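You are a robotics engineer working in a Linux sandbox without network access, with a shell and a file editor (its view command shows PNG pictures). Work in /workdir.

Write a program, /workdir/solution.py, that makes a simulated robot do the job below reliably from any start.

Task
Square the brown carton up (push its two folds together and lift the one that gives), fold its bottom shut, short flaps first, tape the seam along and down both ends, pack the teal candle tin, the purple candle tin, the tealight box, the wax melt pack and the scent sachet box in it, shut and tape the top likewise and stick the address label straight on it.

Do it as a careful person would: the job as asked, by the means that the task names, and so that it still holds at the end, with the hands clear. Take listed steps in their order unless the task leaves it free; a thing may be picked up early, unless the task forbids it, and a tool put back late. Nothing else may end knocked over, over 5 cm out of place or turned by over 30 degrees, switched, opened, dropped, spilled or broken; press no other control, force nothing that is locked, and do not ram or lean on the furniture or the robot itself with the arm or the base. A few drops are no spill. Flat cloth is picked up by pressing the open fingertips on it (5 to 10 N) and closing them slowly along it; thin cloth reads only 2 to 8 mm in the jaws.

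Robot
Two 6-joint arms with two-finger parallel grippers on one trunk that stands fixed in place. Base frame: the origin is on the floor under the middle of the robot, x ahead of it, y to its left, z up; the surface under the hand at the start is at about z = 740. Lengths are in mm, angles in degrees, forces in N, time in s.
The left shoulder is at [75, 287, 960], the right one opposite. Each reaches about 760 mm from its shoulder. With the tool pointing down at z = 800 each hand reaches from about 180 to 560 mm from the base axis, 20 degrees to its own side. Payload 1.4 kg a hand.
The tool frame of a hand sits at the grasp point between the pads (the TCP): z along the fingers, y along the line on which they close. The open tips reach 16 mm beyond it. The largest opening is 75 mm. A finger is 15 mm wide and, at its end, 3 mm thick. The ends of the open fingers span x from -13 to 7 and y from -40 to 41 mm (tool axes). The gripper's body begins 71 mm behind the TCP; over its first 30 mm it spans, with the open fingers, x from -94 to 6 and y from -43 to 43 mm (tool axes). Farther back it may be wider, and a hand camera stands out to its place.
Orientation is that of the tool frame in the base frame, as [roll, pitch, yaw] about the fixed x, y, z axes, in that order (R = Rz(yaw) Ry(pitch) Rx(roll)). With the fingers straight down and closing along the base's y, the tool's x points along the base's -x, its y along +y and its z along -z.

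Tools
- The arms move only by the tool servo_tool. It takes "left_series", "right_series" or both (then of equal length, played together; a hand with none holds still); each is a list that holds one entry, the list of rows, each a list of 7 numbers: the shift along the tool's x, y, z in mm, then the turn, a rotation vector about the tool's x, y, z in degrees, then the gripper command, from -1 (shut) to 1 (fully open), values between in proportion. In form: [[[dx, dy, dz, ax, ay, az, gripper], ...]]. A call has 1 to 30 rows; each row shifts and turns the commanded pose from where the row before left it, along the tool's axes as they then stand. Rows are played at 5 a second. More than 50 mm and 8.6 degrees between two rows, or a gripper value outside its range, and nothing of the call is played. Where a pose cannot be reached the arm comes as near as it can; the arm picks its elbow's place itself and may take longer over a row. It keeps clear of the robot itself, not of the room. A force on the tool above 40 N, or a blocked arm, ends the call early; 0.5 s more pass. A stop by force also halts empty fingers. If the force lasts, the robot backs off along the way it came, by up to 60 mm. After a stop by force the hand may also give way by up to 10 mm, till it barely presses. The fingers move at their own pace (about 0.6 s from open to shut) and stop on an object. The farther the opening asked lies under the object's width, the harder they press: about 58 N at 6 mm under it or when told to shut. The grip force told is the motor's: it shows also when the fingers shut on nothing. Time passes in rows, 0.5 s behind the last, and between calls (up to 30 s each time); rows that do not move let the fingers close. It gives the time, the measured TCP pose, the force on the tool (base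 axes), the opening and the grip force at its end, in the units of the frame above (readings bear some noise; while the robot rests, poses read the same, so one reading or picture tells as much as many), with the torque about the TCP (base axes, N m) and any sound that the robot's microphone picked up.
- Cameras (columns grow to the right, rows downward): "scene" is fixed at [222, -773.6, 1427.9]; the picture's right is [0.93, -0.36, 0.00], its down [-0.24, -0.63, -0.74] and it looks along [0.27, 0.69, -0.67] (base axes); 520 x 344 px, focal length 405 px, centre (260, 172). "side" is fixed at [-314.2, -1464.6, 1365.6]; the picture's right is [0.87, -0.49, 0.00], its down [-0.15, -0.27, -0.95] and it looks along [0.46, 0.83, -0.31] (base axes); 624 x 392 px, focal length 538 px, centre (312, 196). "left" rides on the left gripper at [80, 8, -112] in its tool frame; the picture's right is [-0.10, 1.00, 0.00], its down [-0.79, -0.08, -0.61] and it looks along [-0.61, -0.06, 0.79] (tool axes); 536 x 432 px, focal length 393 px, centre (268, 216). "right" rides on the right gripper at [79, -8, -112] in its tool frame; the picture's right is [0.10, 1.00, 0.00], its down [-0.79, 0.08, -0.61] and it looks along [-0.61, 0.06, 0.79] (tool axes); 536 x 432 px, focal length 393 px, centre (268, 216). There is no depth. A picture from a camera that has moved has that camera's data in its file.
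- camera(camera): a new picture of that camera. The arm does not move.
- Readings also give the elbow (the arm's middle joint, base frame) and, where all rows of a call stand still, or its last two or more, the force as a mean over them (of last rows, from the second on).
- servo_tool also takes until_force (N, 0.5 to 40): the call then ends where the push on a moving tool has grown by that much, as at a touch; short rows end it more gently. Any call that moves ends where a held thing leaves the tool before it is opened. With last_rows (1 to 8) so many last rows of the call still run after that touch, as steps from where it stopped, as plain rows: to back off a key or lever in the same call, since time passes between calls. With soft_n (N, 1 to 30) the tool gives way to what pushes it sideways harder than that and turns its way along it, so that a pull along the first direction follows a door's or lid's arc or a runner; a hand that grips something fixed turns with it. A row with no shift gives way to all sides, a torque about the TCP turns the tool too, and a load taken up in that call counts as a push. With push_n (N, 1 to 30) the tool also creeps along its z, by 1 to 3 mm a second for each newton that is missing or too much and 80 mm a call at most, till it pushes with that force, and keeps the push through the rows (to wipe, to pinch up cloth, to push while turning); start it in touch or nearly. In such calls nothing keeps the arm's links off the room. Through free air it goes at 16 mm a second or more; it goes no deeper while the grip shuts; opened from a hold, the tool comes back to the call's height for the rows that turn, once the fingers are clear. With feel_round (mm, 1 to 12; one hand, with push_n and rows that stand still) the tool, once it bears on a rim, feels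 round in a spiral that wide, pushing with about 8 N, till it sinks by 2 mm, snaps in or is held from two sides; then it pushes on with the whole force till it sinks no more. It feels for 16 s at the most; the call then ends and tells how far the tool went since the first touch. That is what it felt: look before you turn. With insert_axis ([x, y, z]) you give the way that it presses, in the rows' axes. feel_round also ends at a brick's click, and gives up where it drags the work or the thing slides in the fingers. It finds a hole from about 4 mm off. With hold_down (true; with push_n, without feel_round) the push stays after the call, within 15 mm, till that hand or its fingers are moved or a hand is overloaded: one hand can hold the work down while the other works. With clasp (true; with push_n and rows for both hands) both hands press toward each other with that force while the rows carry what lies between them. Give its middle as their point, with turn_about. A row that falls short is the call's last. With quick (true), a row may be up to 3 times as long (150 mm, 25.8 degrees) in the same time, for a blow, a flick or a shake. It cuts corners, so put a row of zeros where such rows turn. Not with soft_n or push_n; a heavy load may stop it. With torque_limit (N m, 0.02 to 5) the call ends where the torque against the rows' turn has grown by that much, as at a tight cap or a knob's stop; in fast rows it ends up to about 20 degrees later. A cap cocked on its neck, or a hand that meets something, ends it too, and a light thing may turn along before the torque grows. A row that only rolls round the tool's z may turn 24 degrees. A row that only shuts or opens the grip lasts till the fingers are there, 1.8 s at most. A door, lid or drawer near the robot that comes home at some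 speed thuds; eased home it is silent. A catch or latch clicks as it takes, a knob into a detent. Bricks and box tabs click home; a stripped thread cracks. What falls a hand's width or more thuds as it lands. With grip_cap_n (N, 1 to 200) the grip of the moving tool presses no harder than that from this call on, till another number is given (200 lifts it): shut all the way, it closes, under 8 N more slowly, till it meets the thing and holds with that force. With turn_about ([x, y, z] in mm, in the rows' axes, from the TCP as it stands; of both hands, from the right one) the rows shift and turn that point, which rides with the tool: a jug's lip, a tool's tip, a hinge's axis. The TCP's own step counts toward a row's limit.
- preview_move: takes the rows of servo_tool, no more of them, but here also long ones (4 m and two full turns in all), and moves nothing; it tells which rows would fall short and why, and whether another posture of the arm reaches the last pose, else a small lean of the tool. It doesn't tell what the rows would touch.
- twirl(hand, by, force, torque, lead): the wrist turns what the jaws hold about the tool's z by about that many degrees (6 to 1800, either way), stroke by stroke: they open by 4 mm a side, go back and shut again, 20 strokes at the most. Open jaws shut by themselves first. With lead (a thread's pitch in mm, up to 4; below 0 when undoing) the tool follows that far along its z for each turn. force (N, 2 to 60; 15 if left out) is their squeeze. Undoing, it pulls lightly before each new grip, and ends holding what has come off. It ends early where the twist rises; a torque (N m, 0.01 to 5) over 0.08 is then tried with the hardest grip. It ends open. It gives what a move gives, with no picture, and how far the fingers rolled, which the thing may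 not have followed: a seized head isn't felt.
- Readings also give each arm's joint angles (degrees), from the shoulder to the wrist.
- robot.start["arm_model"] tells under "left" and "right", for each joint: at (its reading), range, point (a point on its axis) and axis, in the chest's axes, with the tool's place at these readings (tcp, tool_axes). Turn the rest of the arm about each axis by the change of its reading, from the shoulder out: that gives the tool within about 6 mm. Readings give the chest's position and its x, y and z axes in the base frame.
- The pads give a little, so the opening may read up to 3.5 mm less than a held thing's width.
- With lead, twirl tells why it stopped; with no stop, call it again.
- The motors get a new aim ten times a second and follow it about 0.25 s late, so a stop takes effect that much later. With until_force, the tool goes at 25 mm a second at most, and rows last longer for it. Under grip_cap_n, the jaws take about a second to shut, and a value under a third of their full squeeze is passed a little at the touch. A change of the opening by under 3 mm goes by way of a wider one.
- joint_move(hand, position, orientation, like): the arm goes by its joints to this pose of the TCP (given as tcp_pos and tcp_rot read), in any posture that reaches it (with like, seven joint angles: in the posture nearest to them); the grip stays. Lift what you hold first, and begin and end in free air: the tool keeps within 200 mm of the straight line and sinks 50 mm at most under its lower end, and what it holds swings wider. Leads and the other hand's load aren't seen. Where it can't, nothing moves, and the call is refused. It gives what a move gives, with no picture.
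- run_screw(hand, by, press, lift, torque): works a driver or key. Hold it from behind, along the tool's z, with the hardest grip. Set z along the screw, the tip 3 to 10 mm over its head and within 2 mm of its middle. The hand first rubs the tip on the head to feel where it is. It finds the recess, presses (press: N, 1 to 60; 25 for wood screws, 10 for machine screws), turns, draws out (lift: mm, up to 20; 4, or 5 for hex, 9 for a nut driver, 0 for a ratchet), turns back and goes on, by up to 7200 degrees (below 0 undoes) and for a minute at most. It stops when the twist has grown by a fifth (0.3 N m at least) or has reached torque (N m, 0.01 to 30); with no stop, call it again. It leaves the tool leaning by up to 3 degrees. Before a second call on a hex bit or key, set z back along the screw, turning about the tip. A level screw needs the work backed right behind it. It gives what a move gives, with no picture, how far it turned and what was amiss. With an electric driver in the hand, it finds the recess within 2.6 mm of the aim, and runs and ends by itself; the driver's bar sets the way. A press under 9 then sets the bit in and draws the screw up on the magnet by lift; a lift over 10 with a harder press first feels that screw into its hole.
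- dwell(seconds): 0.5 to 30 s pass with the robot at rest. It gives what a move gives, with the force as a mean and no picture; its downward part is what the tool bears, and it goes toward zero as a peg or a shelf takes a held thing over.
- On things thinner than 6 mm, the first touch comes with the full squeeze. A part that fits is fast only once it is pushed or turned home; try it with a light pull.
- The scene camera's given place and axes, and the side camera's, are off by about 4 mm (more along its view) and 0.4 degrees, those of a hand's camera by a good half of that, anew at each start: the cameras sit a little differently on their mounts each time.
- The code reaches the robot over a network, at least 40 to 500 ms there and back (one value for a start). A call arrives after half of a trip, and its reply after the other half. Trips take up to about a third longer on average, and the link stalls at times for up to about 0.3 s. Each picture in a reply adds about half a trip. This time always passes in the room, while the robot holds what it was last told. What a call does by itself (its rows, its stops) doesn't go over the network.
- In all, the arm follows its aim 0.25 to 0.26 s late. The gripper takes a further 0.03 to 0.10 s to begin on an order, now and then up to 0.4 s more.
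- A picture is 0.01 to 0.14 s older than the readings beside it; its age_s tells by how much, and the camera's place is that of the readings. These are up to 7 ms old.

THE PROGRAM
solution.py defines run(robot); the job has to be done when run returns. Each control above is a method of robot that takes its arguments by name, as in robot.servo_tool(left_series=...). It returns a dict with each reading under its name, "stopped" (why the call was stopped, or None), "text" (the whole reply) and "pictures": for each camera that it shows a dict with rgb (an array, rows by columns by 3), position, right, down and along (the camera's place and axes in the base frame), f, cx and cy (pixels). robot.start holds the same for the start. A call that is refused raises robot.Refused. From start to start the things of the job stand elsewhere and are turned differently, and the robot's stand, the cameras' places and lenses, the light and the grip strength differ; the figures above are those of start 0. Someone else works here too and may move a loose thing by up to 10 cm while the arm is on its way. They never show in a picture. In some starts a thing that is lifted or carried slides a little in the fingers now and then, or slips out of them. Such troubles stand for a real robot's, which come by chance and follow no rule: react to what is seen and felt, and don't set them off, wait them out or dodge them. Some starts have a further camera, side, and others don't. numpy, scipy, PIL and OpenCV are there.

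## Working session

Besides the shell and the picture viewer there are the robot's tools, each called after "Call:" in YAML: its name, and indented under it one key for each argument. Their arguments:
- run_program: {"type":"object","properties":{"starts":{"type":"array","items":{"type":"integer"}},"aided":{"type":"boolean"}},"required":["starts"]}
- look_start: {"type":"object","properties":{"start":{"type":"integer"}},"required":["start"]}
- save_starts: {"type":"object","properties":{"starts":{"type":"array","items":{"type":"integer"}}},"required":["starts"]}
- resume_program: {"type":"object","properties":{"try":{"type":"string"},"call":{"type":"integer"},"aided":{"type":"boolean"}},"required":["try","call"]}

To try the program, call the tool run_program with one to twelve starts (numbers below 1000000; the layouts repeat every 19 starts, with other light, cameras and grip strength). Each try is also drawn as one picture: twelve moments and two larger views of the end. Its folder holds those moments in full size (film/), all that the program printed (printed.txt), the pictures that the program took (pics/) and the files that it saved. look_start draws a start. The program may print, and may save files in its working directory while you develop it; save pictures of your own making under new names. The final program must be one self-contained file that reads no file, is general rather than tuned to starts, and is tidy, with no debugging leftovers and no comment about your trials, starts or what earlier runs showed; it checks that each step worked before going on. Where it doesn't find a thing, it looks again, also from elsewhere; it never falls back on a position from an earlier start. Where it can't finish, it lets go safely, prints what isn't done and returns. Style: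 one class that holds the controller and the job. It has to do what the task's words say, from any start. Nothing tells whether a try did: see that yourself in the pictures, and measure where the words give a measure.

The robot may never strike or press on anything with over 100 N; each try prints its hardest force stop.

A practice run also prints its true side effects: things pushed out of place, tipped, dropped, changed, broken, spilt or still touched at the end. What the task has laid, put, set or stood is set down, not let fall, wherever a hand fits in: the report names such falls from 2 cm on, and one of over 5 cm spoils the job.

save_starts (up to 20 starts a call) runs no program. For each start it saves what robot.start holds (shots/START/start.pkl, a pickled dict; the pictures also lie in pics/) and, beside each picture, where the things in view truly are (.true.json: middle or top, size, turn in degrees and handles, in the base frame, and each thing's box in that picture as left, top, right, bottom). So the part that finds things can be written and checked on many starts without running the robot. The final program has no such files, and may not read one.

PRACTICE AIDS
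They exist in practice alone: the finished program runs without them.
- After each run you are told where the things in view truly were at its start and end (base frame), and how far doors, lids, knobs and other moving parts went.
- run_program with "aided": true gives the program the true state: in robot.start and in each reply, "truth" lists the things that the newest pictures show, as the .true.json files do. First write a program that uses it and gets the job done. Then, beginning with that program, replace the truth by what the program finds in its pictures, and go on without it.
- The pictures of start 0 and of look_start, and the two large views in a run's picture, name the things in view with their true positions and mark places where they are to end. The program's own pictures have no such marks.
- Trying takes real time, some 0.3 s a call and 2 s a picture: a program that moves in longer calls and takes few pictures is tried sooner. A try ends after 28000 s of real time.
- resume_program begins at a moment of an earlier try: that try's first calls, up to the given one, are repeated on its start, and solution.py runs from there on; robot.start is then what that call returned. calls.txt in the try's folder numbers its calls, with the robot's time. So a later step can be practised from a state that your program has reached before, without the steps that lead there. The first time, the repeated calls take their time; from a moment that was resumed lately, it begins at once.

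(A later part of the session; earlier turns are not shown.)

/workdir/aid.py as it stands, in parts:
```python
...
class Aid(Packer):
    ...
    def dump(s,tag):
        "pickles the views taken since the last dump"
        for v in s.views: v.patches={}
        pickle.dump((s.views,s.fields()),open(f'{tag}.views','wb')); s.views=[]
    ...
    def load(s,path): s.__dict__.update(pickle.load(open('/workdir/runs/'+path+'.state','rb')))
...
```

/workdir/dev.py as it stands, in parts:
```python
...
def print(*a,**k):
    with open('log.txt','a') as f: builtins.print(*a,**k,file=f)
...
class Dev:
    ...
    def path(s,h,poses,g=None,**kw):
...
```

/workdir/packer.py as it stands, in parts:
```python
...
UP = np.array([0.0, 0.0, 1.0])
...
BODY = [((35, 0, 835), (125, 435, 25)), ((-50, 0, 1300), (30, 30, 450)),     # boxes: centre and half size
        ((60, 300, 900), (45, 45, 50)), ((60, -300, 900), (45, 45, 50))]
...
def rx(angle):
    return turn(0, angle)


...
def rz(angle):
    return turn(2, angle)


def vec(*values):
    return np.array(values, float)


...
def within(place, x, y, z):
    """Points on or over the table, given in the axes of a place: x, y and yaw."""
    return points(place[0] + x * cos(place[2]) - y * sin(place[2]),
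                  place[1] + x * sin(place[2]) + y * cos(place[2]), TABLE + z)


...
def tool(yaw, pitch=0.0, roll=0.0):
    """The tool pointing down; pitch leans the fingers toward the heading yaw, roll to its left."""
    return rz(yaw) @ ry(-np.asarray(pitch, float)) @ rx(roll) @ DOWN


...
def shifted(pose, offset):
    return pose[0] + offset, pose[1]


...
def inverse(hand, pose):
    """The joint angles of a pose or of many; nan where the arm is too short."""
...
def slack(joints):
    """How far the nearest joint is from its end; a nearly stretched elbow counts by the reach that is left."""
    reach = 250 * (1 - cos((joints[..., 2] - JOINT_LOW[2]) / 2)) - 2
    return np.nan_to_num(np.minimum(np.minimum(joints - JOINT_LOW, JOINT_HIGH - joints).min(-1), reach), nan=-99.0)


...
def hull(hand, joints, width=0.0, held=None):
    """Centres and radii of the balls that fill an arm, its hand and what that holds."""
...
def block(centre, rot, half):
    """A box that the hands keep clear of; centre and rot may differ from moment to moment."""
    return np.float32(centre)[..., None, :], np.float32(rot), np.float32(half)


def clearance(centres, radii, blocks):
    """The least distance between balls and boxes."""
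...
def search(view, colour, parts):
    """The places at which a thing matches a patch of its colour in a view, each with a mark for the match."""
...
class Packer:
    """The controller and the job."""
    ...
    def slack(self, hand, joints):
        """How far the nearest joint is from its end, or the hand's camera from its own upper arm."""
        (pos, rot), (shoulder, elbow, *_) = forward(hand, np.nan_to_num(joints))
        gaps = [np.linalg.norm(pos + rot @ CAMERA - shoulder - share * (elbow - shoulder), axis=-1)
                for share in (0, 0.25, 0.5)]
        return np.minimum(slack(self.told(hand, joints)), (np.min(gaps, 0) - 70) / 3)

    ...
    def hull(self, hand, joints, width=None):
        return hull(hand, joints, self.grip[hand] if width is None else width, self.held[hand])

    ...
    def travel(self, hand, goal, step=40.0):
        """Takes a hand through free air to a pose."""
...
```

```bash
cd /workdir; sed -n 1,75p src/a_head.py; sed -n '/^def hull/,/^def [a-gi-z]/p;/^def clearance/,/^def [a-bd-z]/p;/^def cramped/,/^def [a-bd-z]/p' src/a_head.py; cat tools/r.sh; cat tools/build.sh; cat tools/full.py
```

```text
"""Squares a flat carton, shuts and tapes its bottom, packs it, shuts and tapes its top and labels it.

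Lengths are in mm, angles in degrees and forces in N, in the robot's base frame.
A pose is a pair (position, rotation matrix).
"""
from types import SimpleNamespace

import cv2
import numpy as np
from scipy import ndimage
from scipy.spatial import cKDTree
from scipy.spatial.transform import Rotation

HANDS = ('left', 'right')
SIDE = {'left': 1, 'right': -1}
OTHER = {'left': 'right', 'right': 'left'}
TABLE = 740.0
UP = np.array([0.0, 0.0, 1.0])

# The arms
JOINT_LOW = np.array([-148, -88, 14, -88, 2, -118.0])
JOINT_HIGH = np.array([173, 118, 160, 88, 178, 118.0])
STIFFNESS = np.array([340, 370, 350, 17, 13, 10.0])      # N m / rad
LEVER = np.array([7, 7, 6, 4, 3, 2.0])                   # about how far a degree moves the hand
ARM_GAP, BODY_GAP = 12.0, 4.0                            # the arms come no nearer to each other and to the body
BODY = [((35, 0, 835), (125, 435, 25)), ((-50, 0, 1300), (30, 30, 450)),     # boxes: centre and half size
        ((60, 300, 900), (45, 45, 50)), ((60, -300, 900), (45, 45, 50))]
ARM_SPREAD = [0.4, 0.8, 1.0, 2, 2, 3, 0.6, 0.6, 1.5, 2, 2, 2]     # how far joints and tool are apt to be off
SCENE_SPREAD = [0.4, 0.4, 0.4, 4, 4, 8]
FLANGE = np.array([[0, 0, 1.0], [0, 1, 0], [-1, 0, 0]])
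DOWN = np.diag([-1.0, 1, -1])
TIP = 16.0                                               # fingertips beyond the TCP
OPEN = 75.0
CAMERA = np.array([80.0, 0, -112])                       # a hand's camera, in tool axes
SIGHT = np.array([-0.47, 0, 0.88])                       # and the line of sight that is freest of the fingers

# Balls that fill a hand, in tool axes: x, y, z, radius. A finger's y counts from its pad.
FINGER = np.array([[-3, 1, 11, 5], [-5, 2, 0, 6], [-6, 3, -14, 7], [-21, 2, -14, 6],
                   [-6, 6, -30, 9], [-27, 5, -30, 9], [-45, 4, -37, 6], [-7, 12, -53, 13],
                   [-33, 12, -53, 13], [-60, 11, -55, 11], [-85, 10, -60, 10.0]])
PALM = np.array([[x, y, -80, 12] for x in (-83, -57, -31, -6) for y in (-33, 0, 33)]
                + [[-44, 0, z, 30] for z in (-110, -140, -170)]
                + [[x, 0, -123, 7] for x in (10, 35, 60)] + [[92, 0, -120, 19.0]])
BEHIND = 42                                              # the last balls of a hull, behind the fingers' ends

# How the left and the right hand may stand when their fingertips push: yaw, pitch and roll
STANCES = [(-110, -20, 90), (-25, 10, 60), (-60, -15, 50), (-90, 0, 110), (-25, 10, 60), (-50, 15, 60)]

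# The carton: half its length and width between the creases, a wall's height and a flap's length
HALF_LONG, HALF_WIDE, WALL, FLAP, CARD = 106.8, 76.7, 101.0, 76.0, 3.0
# The angles through which its right wall is led to square it
OPENING = np.array([0, 0, 20, 30, 45, 60, 70, 80, 90, 100, 105, 112, 112, 115, 125, 135, 145, 120, 100, 80.0])
# Its forms: the span across it, the height of its walls and how far the long flaps on top of them are folded
TUBE, UPENDED, SEALED = (253, 153, 90), (153, 177, 0), (153, 179, 90)
LYING, UPRIGHT = (180, 153, 90), (153, 104, 0)
# Clasped on this way, across it and over the table, the sealed carton swings on to its side
TIPPING = [(-55, 114), (-50, 138), (-38, 162), (-20, 186), (23, 186), (23, 165), (23, 146), (23, 131)]

# The tape gun, in its own axes (x from handle to nose, z off its side plate)
ROLLER = np.array([138, -52, 0.0])
GUN_GRIP = np.array([-42.0, -17, 0])
GUN_CENTRE = np.array([15.0, -5, 0])
GUN_HEIGHT = 29.0                                        # of its axes, when it lies on the table
GUN_WEIGHT = 3.5
GUN_BALLS = np.array([[*spot, z, 22.0] for z in (-8, 8) for spot in
                      ((73, 8), (54, 41), (16, 41), (-3, 8), (16, -25), (54, -25), (100, -25), (138, -45))]
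                     + [[x, -17, 0, 18] for x in (-45, -75, -105, -140)])
# The way of its roller once the tape holds the flaps: along the seam, over the creases, and the gun's lean
TAPING = np.array([(50, 14, 12), (0, 14, 35), (-45, 14, 58), (-85, 14, 68), (-125, 0, 68), (-120, -75, 68),
                   (-120, -75, 30)])

LABEL_HEIGHT = 75.0                                      # over the table, on its feeder

# Hue, saturation and brightness, where the table is grey with a brightness of 1
COLOURS = {'teal': ((160, 190), (0.28, 1), (0.15, 9)), 'purple': ((260, 325), (0.17, 1), (0.12, 9)),
def cramped(place):
    """Whether a carton that is squared at this place lies too near the robot to be stood up from there."""
    return place[0] < 375 + 2.5 * (place[2] + 90)


def heading(vector):
def hull(hand, joints, width=0.0, held=None):
    """Centres and radii of the balls that fill an arm, its hand and what that holds."""
    (pos, rot), (shoulder, elbow, wrist, knuckle, motor) = forward(hand, joints)
    finger = FINGER + vec(0, width / 2, 0, 0)
    fingers = np.stack([finger, finger * vec(1, -1, 1, 1)], 1).reshape(-1, 4)
    balls = np.vstack(([] if held is None else [held]) + [fingers, PALM])
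    centres = pos[..., None, :] + balls[:, :3] @ np.swapaxes(rot, -1, -2)
    links = [motor, (knuckle + wrist) / 2] + [wrist + (elbow - wrist) * k / 5 for k in range(6)]
    links += [(elbow + shoulder) / 2]
    return (np.float32(np.concatenate([centres, np.stack(links, -2)], -2)),
            np.float32(np.concatenate([balls[:, 3], [34, 36, 38, 38, 38, 42, 52, 60, 52]])))


def block(centre, rot, half):
def clearance(centres, radii, blocks):
    """The least distance between balls and boxes."""
    least = np.full(centres.shape[:-2], 999.0)
    for centre, rot, half in blocks:
        x, y, z = np.moveaxis(np.abs((centres - centre) @ rot) - half, -1, 0)
        distance = np.sqrt(np.maximum(x, 0) ** 2 + np.maximum(y, 0) ** 2 + np.maximum(z, 0) ** 2)
        distance += np.minimum(np.maximum(np.maximum(x, y), z), 0)
        least = np.minimum(least, (distance - radii).min(-1))
    return least


def spacing(first, second):
#!/bin/bash
# usage: r.sh 'python body using p, first'
cd /workdir; tools/build.sh
{ echo "import sys; sys.path.insert(0,'/workdir')
from aid import *
@main
def run(robot):
    p,first=auto(robot); GOODSLOG[0]=1"; echo "$1" | sed 's/^/    /'; } > solution.py
#!/bin/bash
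cd /workdir; cat src/[a-y]_*.py > packer.py
import sys; sys.path.insert(0,'/workdir')
from aid import *
@main
def run(robot):
    p=Aid(robot); GOODSLOG[0]=LABELLOG[0]=1; p.work_through()
```

```bash
cd /workdir; tools/build.sh; cat > solution.py <<'EOF'
import sys; sys.path.insert(0,'/workdir')
from packer import *
import pickle,re
def run(robot):
    p=Packer(robot)
    p.travel('right',(vec(90,-570,980),tool(-80)))
    def pose(place,along,pitch,slant,run=44):
        level=rz(place[2]); edge=within(place,0,126.5,0)*1.0
        edge=within(place,0,126.5,-15)
        flap=level@rx(72); rot=flap@tool(0,pitch)
        pinch=edge+level@vec(0,-177,151)+(52+run)*flap[:,2]+(along-slant)*level[:,0]
        return pinch,rot
    g=pose(vec(480,-200,-65),-20,58,10)
    p.travel('left',shifted(g,60*UP))
    out=[]; rng=np.random.default_rng(0)
    for k in range(330):
        place=vec(rng.uniform(375,425),rng.uniform(-250,-160),rng.uniform(-95,-55))
        n=(rng.uniform(-45,30),rng.uniform(35,58),rng.uniform(0,50))
        goal=pose(place,*n); j=inverse('left',goal)
        if not slack(j)>3: continue
        c,r=hull('left',j,75); cl=clearance(c,r,p.blocks['robot'])
        if not -12<cl<40: continue
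        poses=[p.command['left'],shifted(goal,vec(70,0,20)),goal]
        rows=[[*(a[1].T@(b[0]-a[0])).tolist(),*Rotation.from_matrix(a[1].T@b[1]).as_rotvec(degrees=True).tolist(),1.0] for a,b in zip(poses,poses[1:])]
        s=robot.preview_move(left_series=[rows]); t=s['text']
        out.append((place,n,goal,j,cl,t))
        if len(out)<4: print(t)
    pickle.dump(out,open('/workdir/view/body.pkl','wb')); pickle.dump(out,open('body.pkl','wb'))
    print(len(out))
EOF
python3 - <<'EOF'
import sys; sys.path.insert(0,'/workdir')
from packer import *
place=vec(410,-230,-65); level=rz(place[2]); edge=within(place,0,126.5,-15); flap=level@rx(72)
print(edge+level@vec(0,-177,151)+96*flap[:,2], flap@tool(0,58))
EOF
```

```text
[ 281.4842638  -289.92787198  905.66563146] [[ 0.50702144  0.28006451  0.81516448]
 [ 0.82112919  0.13059623 -0.5556001 ]
 [-0.26206127  0.95105652 -0.16375406]]
```

Call:
run_program:
  starts: [0]
  aided: true

```text
start 0: the program ran to its end; ended at 50 s after 288 calls; force stops 0; side effects: none; picture: runs/112_start0/film.png
truly, at the start (base frame, mm): brown carton middle [471.0, -198.0, 742.0], turned -90.0 degrees; candle tin middle [322.0, 179.0, 759.0], turned 124.0 degrees; brown carton inside top [427.0, -198.0, 818.0], turned -90.0 degrees; candle tin middle [620.0, -54.0, 759.0], turned -35.0 degrees; tealight box middle [451.0, 22.0, 758.0], turned 11.0 degrees; wax melt pack middle [431.0, 267.0, 752.0], turned -58.0 degrees; scent sachet box middle [311.0, -8.0, 751.0], turned -95.0 degrees; address label middle [563.0, 68.0, 815.0], turned -92.0 degrees; brown carton left bottom flap middle [386.0, -168.0, 748.0], turned to 0.0 degrees (shut 90.0, open 0.0); brown carton front bottom flap middle [382.0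, -198.0, 742.0], turned to 0.0 degrees (shut 90.0, open 0.0); brown carton left wall middle [471.0, -168.0, 748.0], turned to 2.0 degrees (shut 90.0, open 0.0); brown carton back bottom flap middle [383.0, -348.0, 751.0], turned to 0.0 degrees (shut 90.0, open 0.0); brown carton right bottom flap middle [387.0, -378.0, 744.0], turned to -0.0 degrees (shut 90.0, open 0.0); brown carton back wall middle [472.0, -348.0, 751.0], turned to 178.0 degrees (shut 90.0, open 0.0); brown carton left top flap middle [556.0, -167.0, 748.0], turned to 0.0 degrees (shut 90.0, open 0.0); brown carton right wall middle [472.0, -378.0, 744.0], turned to 2.0 degrees (shut 90.0, open 0.0)
truly, at the end (base frame, mm): brown carton middle [471.0, -198.0, 742.0], turned -90.0 degrees; candle tin middle [322.0, 179.0, 759.0], turned 124.0 degrees; brown carton inside top [427.0, -198.0, 818.0], turned -90.0 degrees; candle tin middle [620.0, -54.0, 759.0], turned -35.0 degrees; tealight box middle [451.0, 22.0, 758.0], turned 11.0 degrees; wax melt pack middle [431.0, 267.0, 752.0], turned -58.0 degrees; scent sachet box middle [311.0, -8.0, 751.0], turned -95.0 degrees; address label middle [563.0, 68.0, 815.0], turned -92.0 degrees; brown carton front bottom flap middle [382.0, -198.0, 742.0], turned to 0.0 degrees (shut 90.0, open 0.0); brown carton left bottom flap middle [386.0, -168.0, 748.0], turned to 0.0 degrees (shut 90.0, open 0.0); brown carton back bottom flap middle [383.0, -348.0, 751.0], turned to 0.0 degrees (shut 90.0, open 0.0); brown carton left wall middle [471.0, -168.0, 748.0], turned to 2.0 degrees (shut 90.0, open 0.0); brown carton right bottom flap middle [387.0, -378.0, 744.0], turned to -0.0 degrees (shut 90.0, open 0.0); brown carton back wall middle [472.0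, -348.0, 751.0], turned to 178.0 degrees (shut 90.0, open 0.0); brown carton right wall middle [472.0, -378.0, 744.0], turned to 2.0 degrees (shut 90.0, open 0.0); brown carton left top flap middle [556.0, -167.0, 748.0], turned to 0.0 degrees (shut 90.0, open 0.0)
truly, parts that move: brown carton left bottom flap turns from 90 (shut) to 0 (open) degrees: 0 at the start, 0 to 0 on the way, 0 at the end; brown carton front bottom flap turns from 90 (shut) to 0 (open) degrees: 0 at the start, 0 to 0 on the way, 0 at the end; brown carton left wall turns from 90 (shut) to 0 (open) degrees: 2 at the start, 2 to 2 on the way, 2 at the end; brown carton back bottom flap turns from 90 (shut) to 0 (open) degrees: 0 at the start, 0 to 0 on the way, 0 at the end; brown carton right bottom flap turns from 90 (shut) to 0 (open) degrees: -0 at the start, -0 to -0 on the way, -0 at the end; brown carton back wall turns from 90 (shut) to 0 (open) degrees: 178 at the start, 178 to 178 on the way, 178 at the end; brown carton left top flap turns from 90 (shut) to 0 (open) degrees: 0 at the start, 0 to 0 on the way, 0 at the end; brown carton right wall turns from 90 (shut) to 0 (open) degrees: 2 at the start, 2 to 2 on the way, 2 at the end
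every row is in reach
every row is in reach
every row is in reach
286
```

```bash
cd /workdir; cat > view/t20.py <<'EOF'
import sys; sys.path.insert(0,'/workdir')
from packer import *
import pickle,re,collections
out=pickle.load(open('runs/112_start0/body.pkl','rb')) if not __import__('os').path.exists('view/body.pkl') else pickle.load(open('view/body.pkl','rb'))
print(collections.Counter(re.sub(r'[\d.]+','N',o[5])[:110] for o in out))
B=[block(c,np.eye(3),h) for c,h in BODY]
rows=[]
for place,n,goal,j,cl,t in out:
    m=re.search(r"body; short by ([\d.]+)",t); s=float(m.group(1)) if m else 0
    c,r=hull('left',j,75)
    d=np.array([[clearance(c[k:k+1],r[k:k+1],[b]) for b in B] for k in range(len(r))])
    k,b=np.unravel_index(d.argmin(),d.shape)
    rows.append((cl,s,k,b,goal[0].round(),np.round(n),place.round(),c[k].round()))
rows.sort(key=lambda r:r[0])
for r in rows[::6]: print(round(float(r[0])),r[1:4],*r[4:])
print('refused with cl>4'); 
for r in rows:
    if r[1] and r[0]>4: print(round(float(r[0])),r[1:4],*r[4:])
EOF
python3 view/t20.py | cut -c1-200 | head -90
```

```text
Counter({'every row is in reach': 258, 'left hand would fall short: row N (row N: the arm would meet the other arm; short by N mm and N degrees; no cl': 18, "left hand would fall short: row N (row N: 
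-12 (0, np.int64(36), np.int64(3)) [ 290. -269.  906.] [30. 37. 35.] [ 420. -213.  -64.] [ 122. -277.  956.]
-10 (0, np.int64(36), np.int64(3)) [ 295. -288.  906.] [13. 54. 13.] [ 411. -206.  -55.] [ 125. -270.  947.]
-7 (0, np.int64(35), np.int64(3)) [ 261. -243.  906.] [-33.  47.  48.] [ 424. -246.  -61.] [ 120. -237.  945.]
-3 (9.0, np.int64(34), np.int64(3)) [ 231. -227.  906.] [-40.  52.  11.] [ 377. -191.  -56.] [ 117. -230.  937.]
-1 (0, np.int64(22), np.int64(3)) [ 233. -247.  906.] [-26.  50.  15.] [ 381. -247.  -74.] [ 116. -273.  910.]
0 (0, np.int64(35), np.int64(3)) [ 243. -275.  906.] [12. 49. 16.] [ 382. -249.  -78.] [ 110. -225.  944.]
1 (0, np.int64(35), np.int64(3)) [ 260. -238.  906.] [-45.  50.  15.] [ 413. -221.  -61.] [ 119. -227.  944.]
3 (3.0, np.int64(15), np.int64(0)) [ 235. -231.  906.] [-45.  55.  17.] [ 388. -217.  -61.] [ 172. -220.  870.]
4 (0, np.int64(17), np.int64(0)) [ 237. -170.  906.] [ 7. 58. 35.] [ 381. -176.  -81.] [ 164. -154.  876.]
4 (0, np.int64(17), np.int64(0)) [ 238. -203.  906.] [-18.  57.  32.] [ 387. -223.  -78.] [ 165. -191.  876.]
4 (0, np.int64(17), np.int64(0)) [236. -99. 906.] [-38.  57.  33.] [ 379. -167.  -89.] [166. -73. 876.]
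5 (0, np.int64(17), np.int64(0)) [ 237. -216.  906.] [-7. 41. 16.] [ 381. -212.  -79.] [ 162. -220.  878.]
5 (0, np.int64(35), np.int64(3)) [ 264. -229.  906.] [20. 37.  2.] [ 392. -165.  -71.] [ 124. -225.  948.]
5 (0, np.int64(17), np.int64(0)) [ 240. -115.  906.] [-39.  51.  40.] [ 390. -179.  -84.] [ 167. -102.  877.]
6 (0, np.int64(17), np.int64(0)) [ 242. -218.  906.] [17. 46. 28.] [ 384. -205.  -81.] [ 168. -215.  877.]
6 (0, np.int64(17), np.int64(0)) [ 243. -160.  906.] [-39.  45.  15.] [ 393. -174.  -75.] [ 168. -165.  877.]
7 (0, np.int64(17), np.int64(0)) [ 243. -176.  906.] [-31.  40.  19.] [ 390. -209.  -83.] [ 169. -176.  878.]
8 (0, np.int64(17), np.int64(0)) [ 242. -193.  906.] [-29.  38.   6.] [ 388. -176.  -69.] [ 171. -213.  878.]
8 (0, np.int64(17), np.int64(0)) [ 245. -183.  906.] [-17.  46.  40.] [ 398. -180.  -67.] [ 172. -197.  877.]
8 (0, np.int64(17), np.int64(0)) [ 247. -180.  906.] [-16.  48.  49.] [ 402. -195.  -71.] [ 173. -188.  877.]
9 (0, np.int64(17), np.int64(0)) [ 247. -158.  906.] [-11.  41.  36.] [ 391. -197.  -87.] [ 173. -152.  878.]
10 (0, np.int64(17), np.int64(0)) [ 249. -215.  906.] [-12.  50.   1.] [ 389. -186.  -73.] [ 175. -217.  877.]
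10 (0, np.int64(35), np.int64(3)) [ 269. -241.  906.] [-44.  44.  16.] [ 423. -248.  -70.] [ 129. -223.  946.]
11 (0, np.int64(17), np.int64(0)) [ 251. -197.  906.] [26. 42. 38.] [ 392. -176.  -77.] [ 177. -203.  878.]
12 (0, np.int64(17), np.int64(0)) [ 252. -234.  906.] [-8. 55. 34.] [ 400. -247.  -79.] [ 179. -224.  876.]
13 (0, np.int64(17), np.int64(0)) [ 253. -196.  906.] [-20.  36.   9.] [ 393. -233.  -93.] [ 179. -187.  878.]
14 (0, np.int64(19), np.int64(0)) [254. -92. 906.] [-35.  41.  44.] [ 389. -181.  -94.] [161. -94. 885.]
14 (0, np.int64(19), np.int64(0)) [ 255. -130.  906.] [-34.  54.  34.] [ 391. -207.  -94.] [ 163. -115.  885.]
14 (0, np.int64(19), np.int64(0)) [ 256. -149.  906.] [-27.  52.  24.] [ 404. -178.  -82.] [ 164. -156.  885.]
14 (0, np.int64(19), np.int64(0)) [ 257. -258.  906.] [-2. 47.  5.] [ 397. -237.  -79.] [ 166. -276.  885.]
15 (0, np.int64(19), np.int64(0)) [ 260. -238.  906.] [-11.  47.   6.] [ 403. -248.  -87.] [ 168. -244.  885.]
15 (0, np.int64(19), np.int64(0)) [ 258. -200.  906.] [-21.  41.  39.] [ 408. -231.  -79.] [ 169. -226.  885.]
16 (0, np.int64(19), np.int64(0)) [ 260. -238.  906.] [-18.  56.  38.] [ 412. -235.  -67.] [ 171. -262.  884.]
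17 (0, np.int64(19), np.int64(0)) [ 265. -217.  906.] [10. 57. 20.] [ 406. -200.  -79.] [ 173. -221.  884.]
17 (0, np.int64(19), np.int64(0)) [ 262. -209.  906.] [-35.  52.  14.] [ 413. -210.  -71.] [ 173. -232.  885.]
18 (0, np.int64(19), np.int64(0)) [ 267. -214.  906.] [-17.  56.  32.] [ 414. -244.  -82.] [ 175. -215.  884.]
18 (0, np.int64(19), np.int64(0)) [ 268. -215.  906.] [ 6. 43. 16.] [ 410. -220.  -88.] [ 176. -224.  885.]
19 (0, np.int64(19), np.int64(0)) [ 270. -192.  906.] [18. 45. 20.] [ 411. -199.  -92.] [ 177. -193.  885.]
20 (0, np.int64(19), np.int64(0)) [ 269. -162.  906.] [-17.  51.  35.] [ 420. -173.  -74.] [ 179. -183.  885.]
21 (0, np.int64(35), np.int64(3)) [ 274. -227.  906.] [-8. 47. 39.] [ 422. -209.  -65.] [ 133. -213.  945.]
22 (0, np.int64(36), np.int64(3)) [ 299. -241.  906.] [22. 50. 18.] [ 424. -175.  -64.] [ 131. -210.  950.]
22 (0, np.int64(21), np.int64(0)) [ 278. -101.  906.] [-44.  42.  20.] [ 418. -170.  -92.] [ 166. -120.  892.]
23 (0, np.int64(21), np.int64(0)) [ 273. -207.  906.] [22. 37. 48.] [ 418. -211.  -81.] [ 171. -254.  891.]
23 (0, np.int64(21), np.int64(0)) [ 278. -207.  906.] [25. 55. 19.] [ 418. -181.  -82.] [ 166. -223.  893.]
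24 (0, np.int64(21), np.int64(0)) [ 272. -222.  906.] [-25.  45.   7.] [ 417. -211.  -73.] [ 170. -272.  892.]
24 (0, np.int64(21), np.int64(0)) [ 277. -229.  906.] [-2. 43. 23.] [ 420. -223.  -78.] [ 172. -272.  892.]
25 (0, np.int64(21), np.int64(0)) [ 287. -101.  906.] [-39.  51.  11.] [ 424. -163.  -95.] [174. -99. 893.]
27 (0, np.int64(21), np.int64(0)) [ 283. -220.  906.] [27. 56. 37.] [ 419. -177.  -68.] [ 177. -259.  893.]
refused with cl>4
```

```bash
cd /workdir; sed -n 1,37p runs/108_start72/log.txt | cut -c1-200; sed -n 20,75p aid.py
```

```text
32 edge 386.9508592190311 0.059 0.002 C(350 -175 742)y-61t0
32 layout 208.0 [ 360. -344.  -98.] [ 412.5 -230.   -64.8] [ 425.  -227.5  -62. ] [ 387.9 -246.   -61.4] [552.5 -47.6   1.6] [ 455.2 -662.4    1.6] C(350 -175 742)y-61t0
##### survey call 32 t 65.8 wall ser:18/247/37s cam:14/0/10s cpu 6s
33 spot carton (391 -244 -61) moved (3 2 0) 1.00 1.00 err (4 0 -0)
33 plan drag 1.00 [ 0.  0.  0. 10.] 0.3s
35 spot carton (391 -244 -61) moved (-0 0 -0) 1.00 0.88 err (4 1 -0)
51 dragged 1 True R(356 -344 747)(4 3 16) C(363 -259 742)y-93t0 kw=178
54 spot carton (360 -338 -93) moved (-0 6 5) 1.00 1.00 err (3 -1 -0)
54 plan drag 1.00 [-115.   -7.  -58.   36.  102.   -3.   12.    7.] 0.3s
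58 spot carton (362 -337 -94) moved (2 1 -0) 0.94 0.60 err (5 0 -1)
70 dragged 2 True L(369 -225 756)(-3 5 9) R(345 -443 748)(2 2 11) C(370 -265 742)y-96t0 kw=178
75 spot carton (363 -344 -97) moved (3 0 1) 1.00 1.00 err (5 -1 0)
75 plan opening 1.00 [ 1.  5. -1. 11.] 0.9s
78 spot carton (363 -344 -96) moved (-0 -1 0) 1.00 0.57 err (4 -2 1)
85 levels (3.7 -2.9) L(382 -140 744)(0 4 8) R(340 -554 737)(-3 0 7) C(370 -265 742)y-97t0 kw=178
115 prised -5 -30 L(382 -140 745)(-1 8 6) R(359 -456 843)(1 -10 5) C(373 -241 742)y-94t0 kw=136 lw=44 rw=44
115 opened True 5.3 L(382 -140 745)(-1 8 6) R(359 -456 843)(1 -10 5) C(373 -241 742)y-94t0 kw=136 lw=44 rw=44
124 over L(398 -21 850)(-1 0 -1) R(376 -253 834)(0 -0 17) C(376 -233 742)y-95t0 kw=45 ltf=7 lw=135 rw=135
127 squared L(397 -22 851)(0 0 0) R(359 -405 918)(-2 1 -1) C(376 -230 742)y-96t0 kw=93 lw=87 rw=87
128 spot carton (382 -241 -96) moved (10 22 1) 1.00 0.60 err (6 -8 -0)
##### square call 128 t 189.2 wall cam:7/0/4s ser:88/336/88s dwe:1/10/2s cpu 2s
128 plan stand_up -0.09 [-31.  55.  38.] 0.8s
    why left slack 13@8 q[ 56.  42.  54.  27.  89. -24.]; solid 97 tealight box ball -10 moment 1; touched 19 0 ball -41 moment 5; gap 109@6
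131 spot carton (380 -237 -96) moved (-2 4 0) 0.98 1.00 err (4 -4 0)
131 plan shove 1.00 [34. -6. 14. 33. -6. 18.] 0.3s
134 spot carton (382 -241 -96) moved (2 -3 -0) 1.00 0.47 err (7 -7 -0)
139 met (-4.3 2.1) L(393 -130 752)(-2 5 1) R(373 -350 755)(0 -3 -0) C(376 -235 742)y-95t0 lw=84 rw=84
141 shoved 0.6 L(366 -134 763)(-4 5 1) R(461 -326 763)(-1 -2 -0) C(407 -228 746)y-64t3 lw=84 rw=84
142 released L(348 -90 815)(1 -2 -2) R(480 -368 818)(-0 -0 -1) C(406 -227 742)y-64t0 kw=97 lw=83 rw=83
145 spot carton (413 -238 -64) moved (1 -8 0) 1.00 1.00 err ?
149 inspect (253, 153, 90) [ 411.1 -230.7  -63.2    8.6] [0.6 1.  0.7 1.  0.6 1. ] C(406 -227 742)y-64t0
149 plan stand_up 0.57 [-36.  58.  22.] 0.7s
149 plan stand_up 0.57 [-36.  58.  22.] 0.7s
152 spot carton (400 -243 -68) moved (-11 -12 -5) 0.79 0.93 err (-4 5 -4)
  !! 153 left  row 1 (row 1: the arm would meet the robot's body; short by 6.0 mm and 0.0 degrees) 
156 pinched 0.0 L(320 -270 880)(-0 0 1) C(400 -181 742)y-71t0 kbf=7 kw=123 lw=57 rw=57
164 inspect (253, 153, 90) [ 384.8 -176.7  -86.4   34.9] [0.2 0.1 0.5 0.5 0.3 0.9 0.3 0.3 0.6 0.6 0.9 0.9 0.3 0.3] C(377 -168 742)y-86t0 kbf=7 kw=123 rw=57
    open('/workdir/view/meets.txt','a').write(repr([r[h+k] for h in HANDS for k in('_tcp_pos','_tcp_rot','_grip_width')])+'\n')
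    return f'gap {D.min():.0f} balls {i-len(a)},{j-len(b)}'
WALL_T={}; CPU0=[0]; CAP=[2250]
class Capped(BaseException): pass
class Aid(Packer):
    def __init__(s,robot):
        s.T={}; s.calls=0; s.views=[]; s.seen=[]
        class R:
            start=robot.start; Refused=robot.Refused
            def __getattr__(_,k):
                def f(**kw):
                    t=time.time(); r=getattr(robot,k)(**kw); s.calls+=1; s.keep(r); kk=k[:3]+('F' if 'until_force' in kw else ''); w=WALL_T.setdefault(kk,[0,0,0]); w[0]+=1; w[1]+=time.time()-t; w[2]+=max([len(v[0]) for n,v in kw.items() if 'series' in n]+[5*kw.get('seconds',0)])
                    if r.get('time_s',0)>CAP[0]: print('CAPPED'); raise Capped
                    if k=='camera': s.pic=r['pictures'][kw['camera']]
                    if r.get('stopped'): print('  STOP',s.calls,r['stopped'])
                    for kk,v in r.items():
                        if 'out of reach' in kk: print('  !!',s.calls,kk[:5],v[:90],near(r) if 'other arm' in v else '')
                        if 'heard' in kk and 'rip' not in v: print('  sound',s.calls,v)
                    return r
                return f
        super().__init__(R()); s.keep(robot.start)
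    def keep(s,r):
        if r.get('truth'):
            s.seen=r['truth']
            for t in r['truth']:
                n=t['name']
                if n=='candle tin':
                    d=[(np.linalg.norm(np.subtract(s.T[k]['centre'],t['centre']))+abs(wrap(s.T[k]['yaw']-t['yaw']))*.2 if k in s.T else 45,k) for k in('tin0','tin1')]; n=min(d)[1]
                s.T[n]=t
    def cam(s,c):
        try: return s.robot.camera(camera=c)
        except s.robot.Refused: pass
    def look(s,c):
        v=super().look(c); v.rgb=s.pic['rgb']; v.call=s.calls; return v
    def dump(s,tag):
        "pickles the views taken since the last dump"
        for v in s.views: v.patches={}
        pickle.dump((s.views,s.fields()),open(f'{tag}.views','wb')); s.views=[]
    def fields(s): return {k:v for k,v in s.__dict__.items() if k not in('robot','views','pic')}
    def save(s,tag):
        pickle.dump(s.fields(),open(f'{tag}.state','wb')); print('#####',tag,'call',s.calls,'t',s.state['time_s'],'wall',*[f'{k}:{v[0]}/{v[2]:.0f}/{v[1]:.0f}s' for k,v in WALL_T.items()],f'cpu {time.process_time()-CPU0[0]:.0f}s'); WALL_T.clear(); CPU0[0]=time.process_time()
    def load(s,path): s.__dict__.update(pickle.load(open('/workdir/runs/'+path+'.state','rb')))
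    def tr(s):
        o=[]
        W={t['name'].split()[2]:t for t in s.seen if t['name'].endswith(' wall')}
        if VERB[0] and W and not any(t['name']=='brown carton' for t in s.seen):
            n,t=list(W.items())[0]; o.append(f"{n}{f0(t['centre'])}a{np.degrees(np.arcsin(abs(t['axis'][2]))):.0f}")
        for t in s.seen:
            n=t['name']
            if n=='brown carton': o.append(f"C{f0(t['centre'])}y{t['yaw']:.0f}t{t['tilt']}")
            elif GOODSLOG[0] and n in('candle tin',TEALIGHTS,WAX,SACHET) and CARTON in s.places and np.linalg.norm(t['centre'][:2]-s.places[CARTON][:2])<130:
                C=s.T.get('brown carton inside'); pl=vec(*C['top'][:2],C['yaw']) if C else s.places[CARTON]
                o.append(n[0]+f0((vec(*t['centre'])-within(pl,0,0,0))@rz(pl[2]))+f"y{wrap(t['yaw']-pl[2],180):.0f}t{t.get('tilt')}")
            elif n=='address label' and 800<t['centre'][2]<819 and np.abs(s.__dict__.setdefault('lab0',t['centre'])-vec(*t['centre'])).max()>3: o.append(f"FEEDER{f0(vec(*t['centre'])-s.lab0)}")
            elif n=='address label' and LABELLOG[0] and t['centre'][2]>820: o.append(f"A{f0(t['centre'])}y{t['yaw']:.0f}t{t.get('tilt')}")
            elif n=='red tape gun' and t['centre'][2]>775: o.append(f"G{f0(t['centre'])}t{t['tilt']}")
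```

```bash
cd /workdir; sed -n 75,100p aid.py | cut -c1-260; for d in runs/108_* runs/109*; do grep -h -A1 -E "^[0-9]+ pinched .* L\(" $d/log.txt | grep pinched | head -3 | cut -c1-110; done; ls runs/108_start72/*15[0-9]* runs/108_start72/*21[0-9]*; ls runs/108_start72/pics | grep png | sed -n 20,50p | tr '\n' ' '
```

```text
            elif n=='red tape gun' and t['centre'][2]>775: o.append(f"G{f0(t['centre'])}t{t['tilt']}")
            elif 'moves' in t and 'carton' in n and abs(t['now'])>3: o.append(''.join(w[0] for w in n.replace('back','k').split()[2:])+f"={t['now']:.0f}")
        return ' '.join(sorted(o))
    def log(s,tag,*a):
        print(s.calls,tag,*a,*[h[0].upper()+f0(s.tip(h))+f0(s.force(h)) for h in HANDS if abs(s.tip(h)[1])<540 or s.tip(h)[0]>130],s.tr())
def main(f):
    def run(robot):
        try: f(robot)
        except Exception: print(traceback.format_exc(limit=-5)); builtins.print('EXC')
        except Capped: builtins.print('CAPPED')
    return run
def why(p,hand,path,solid,touched=(),width=None,other=None):
    q=inverse(hand,(np.array([x[0] for x in path]),np.array([x[1] for x in path]))); c,r=p.hull(hand,q,width)
    o=[f'{hand} slack {slack(q).min():.0f}@{slack(q).argmin()} q{q[slack(q).argmin()].round()}']
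    names={id(b):n for n,B in p.blocks.items() for b in B}
    for nm,B,k0 in (('solid',solid,0),('touched',touched,len(r)-BEHIND)):
        if not len(B) or np.isnan(q).any(): continue
        D=np.array([[clearance(c[:,k:k+1],r[k:k+1],[b]) for k in range(k0,len(r))] for b in B]); i=np.unravel_index(D.argmin(),D.shape)
        o.append(f'{nm} {D.min():.0f} {names.get(id(B[i[0]]),i[0])} ball {i[1]+k0-len(r)} moment {i[2]}')
    q2=p.joints(OTHER[hand])[None] if other is None else inverse(OTHER[hand],(np.array([x[0] for x in other]),np.array([x[1] for x in other])))
    g=spacing((c,r),p.hull(OTHER[hand],q2,None if other is None else width)); o.append(f'gap {g.min():.0f}@{g.argmin()}')
    return '; '.join(o)
def _plan(s,make,ranges,solid,touched=(),width=None,*a,**k):
    t=time.process_time(); x,mark=Packer.plan(s,make,ranges,solid,touched,width,*a,**k); who=make.__qualname__.split('.')[1]
    if who=='opening' and not hasattr(s,'zone'): return x,mark
    if who not in('peek','carrying') or mark<0.6: print(s.calls,'plan',who,f'{mark:.2f}',x.round(),f'{time.process_time()-t:.1f}s')
209 pinched 2.6 L(312 -147 909)(0 0 1) C(391 -111 742)y-76t0 kbf=-15 kw=93 lw=87 rw=87
460 pinched 2.4 L(319 -248 914)(0 -1 1) C(389 -185 896)y-61t179 fbf=90 ftf=-14 lbf=94 lw=88 rw=88
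144 pinched 2.5 L(322 -164 910)(0 -1 -1) C(409 -176 744)y-98t2 kbf=-13 kw=93 lw=87 rw=87
379 pinched 2.7 L(357 -86 910)(0 0 0) C(453 -88 897)y-92t177 fbf=90 ftf=-13 lbf=96 lw=88 rw=88
204 pinched 2.7 L(294 -231 911)(0 -1 -1) C(387 -241 744)y-100t3 kbf=-13 kw=93 lw=87
447 pinched 2.7 L(315 -258 910)(0 -0 0) C(410 -213 897)y-62t179 fbf=90 ftf=-14 lbf=95 lw=87 rw=87
156 pinched 0.0 L(320 -270 880)(-0 0 1) C(400 -181 742)y-71t0 kbf=7 kw=123 lw=57 rw=57
176 pinched 2.8 L(348 -137 914)(0 -0 0) C(431 -140 743)y-89t2 kbf=-13 kw=92 lw=88 rw=88
375 pinched 2.9 L(428 -127 909)(0 -0 1) C(493 -69 896)y-47t179 fbf=90 ftf=-14 lbf=97 lw=89 rw=89
181 pinched 2.6 L(345 -150 911)(0 -0 0) C(432 -151 743)y-85t1 kbf=-13 kw=92 lw=88 rw=88
397 pinched 2.6 L(388 -167 911)(1 -2 1) C(455 -119 896)y-55t179 fbf=90 ftf=-13 lbf=94 lw=88 rw=88
215 pinched 2.9 L(329 -213 907)(0 -1 1) C(402 -164 742)y-58t1 kbf=-15 kw=93 lw=87 rw=87
432 pinched 2.8 L(363 -183 909)(1 -2 0) C(441 -130 896)y-54t179 fbf=90 ftf=-15 lbf=98 lw=88 rw=88
174 pinched 2.7 L(334 -174 914)(0 -0 0) C(423 -171 743)y-90t2 kbf=-15 kw=94 lw=86 rw=86
285 pinched 2.7 L(339 -286 897)(0 -2 1) C(385 -216 744)y-65t3 kbf=-12 kw=119 lw=61 rw=61
304 pinched 2.6 L(324 -268 907)(1 -3 -1) R(479 -351 944)(1 -0 0) C(327 -268 867)y-65t90 kw=105 lw=75 rbf=-5 rw
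390 pinched 2.7 L(488 -144 909)(-2 2 0) R(536 -299 943)(3 -0 1) C(490 -151 866)y-108t90 fbf=4 kw=102 lw=78 rw=
151 pinched 2.7 L(329 -244 912)(1 -2 1) C(406 -194 743)y-63t1 kbf=-14 kw=98 lw=82 rw=82
404 pinched 2.6 L(357 -219 911)(1 -2 1) C(439 -178 896)y-60t179 fbf=90 ftf=-14 lbf=94 lw=88 rbf=91 rw=88
216 pinched 2.8 L(337 -217 912)(0 -1 2) C(409 -155 742)y-59t1 kbf=-14 kw=102 lw=78 rw=78
236 pinched 2.6 L(316 -189 903)(0 -2 -1) R(473 -248 944)(0 -0 0) C(338 -195 867)y-57t90 kw=102 lw=78 rw=78
446 pinched 2.5 L(349 -183 913)(0 1 2) C(434 -139 896)y-54t180 fbf=90 ftf=-14 lbf=98 lw=87 rw=87
177 pinched 2.7 L(351 -162 912)(0 -1 -0) C(443 -149 743)y-85t1 kbf=-14 kw=90 lw=90 rw=90
420 pinched 2.5 L(388 -162 911)(0 -0 2) C(469 -109 897)y-55t178 fbf=90 ftf=-13 lbf=94 lw=88 rw=88
runs/108_start72/stand_up@217.state
runs/108_start72/v152_scene.jpg
044_scene.png 066_scene.png 071_scene.png 091_scene.png 095_scene.png 151_scene.png 154_scene.png 157_scene.png 169_scene.png 170_scene.png 172_left.png 177_scene.png 187_scene.png 189_left.png 216_scene.png 218_left.png 220_scene.png 223_scene.png 236_scene.png 237_scene.png 239_left.png 252_scene.png 256_right.png 258_scene.png 260_right.png 262_scene.png 264_right.png 266_scene.png 268_right.png 270_scene.png 272_right.png 
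```

```bash
cd /workdir; ls runs/108_start72/pics/15*; python3 - <<'EOF'
import cv2,json
import numpy as np
ims=[cv2.resize(cv2.imread(f'runs/108_start72/pics/{n}_scene.png')[60:300,130:430],None,fx=2,fy=2,interpolation=cv2.INTER_CUBIC) for n in ('151','154','157')]
ims.append(cv2.resize(cv2.imread('runs/108_start72/v152_scene.jpg'),(600,480)))
cv2.imwrite('view/a.png',np.vstack([np.hstack(ims[:2]),np.hstack(ims[2:])]))
EOF
sed -n 146,160p runs/108_start72/calls.txt; grep -n "" runs/109_start72/log.txt | cut -c1-200 | head -30
```

```text
runs/108_start72/pics/151_scene.json
runs/108_start72/pics/151_scene.png
runs/108_start72/pics/154_scene.json
runs/108_start72/pics/154_scene.png
runs/108_start72/pics/157_scene.json
runs/108_start72/pics/157_scene.png
146 229.3 s camera
147 235.2 s servo_tool
148 235.2 s camera
149 240.9 s servo_tool
150 251.8 s servo_tool
151 255.0 s servo_tool
152 255.0 s camera
153 255.9 s servo_tool
154 257.3 s servo_tool
155 258.4 s servo_tool
156 260.1 s servo_tool
157 261.3 s servo_tool
158 262.6 s servo_tool
159 270.0 s servo_tool
160 274.9 s servo_tool
1:from 108_start72/stand_up@128
2:129 plan stand_up -0.09 [-31.  55.  38.] 0.8s
3:    why left slack 13@8 q[ 56.  42.  54.  27.  89. -24.]; solid 97 tealight box ball -10 moment 1; touched 19 0 ball -41 moment 5; gap 109@6
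4:132 spot carton (380 -237 -96) moved (-2 4 0) 0.98 1.00 err ?
5:132 plan shove 1.00 [34. -6. 14. 33. -6. 18.] 0.3s
6:135 spot carton (383 -241 -96) moved (2 -3 -0) 1.00 0.47 err (7 -7 -0)
7:140 met (-3.4 3.0) L(394 -131 754)(-2 5 1) R(372 -350 755)(0 -3 -1) kw=95 lw=85 rw=85
8:142 shoved 1.2 L(367 -134 764)(-0 3 0) R(460 -328 764)(1 -3 1) kw=96 lw=84 rw=84
9:143 released L(348 -90 815)(1 -3 -1) R(479 -368 819)(3 -0 -0) kw=97 lw=83 rw=83
10:146 spot carton (413 -239 -65) moved (0 -9 0) 1.00 1.00 err ?
11:150 None goal (90 570 964) tip (91 570 964) sag (2 -1 2) cmd-read (1 -0 2)
12:150 inspect (253, 153, 90) [ 410.6 -231.6  -63.7    8.6] [0.6 0.9 0.7 0.9 0.6 0.9] C(406 -228 742)y-64t0
13:150 plan stand_up 0.57 [-36.  58.  19.] 0.7s
14:150 plan stand_up 0.57 [-37.  58.  19.] 0.6s
15:152 None goal (282 -273 901) tip (286 -272 901) sag (1 -0 2) cmd-read (-3 -2 2)
16:153 spot carton (410 -232 -65) moved (-1 -0 -1) 1.00 1.00 err (-1 5 -0)
17:154 None goal (281 -271 901) tip (280 -271 899) sag (-3 -2 2) cmd-read (-2 -2 5)
18:155 None goal (281 -271 901) tip (280 -272 902) sag (-2 -2 5) cmd-read (-2 -1 4)
19:156 None goal (327 -271 888) tip (325 -273 893) sag (-2 -2 5) cmd-read (-0 0 -1)
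20:157 None goal (327 -271 903) tip (324 -272 906) sag (-2 -2 5) cmd-read (0 -0 2)
```

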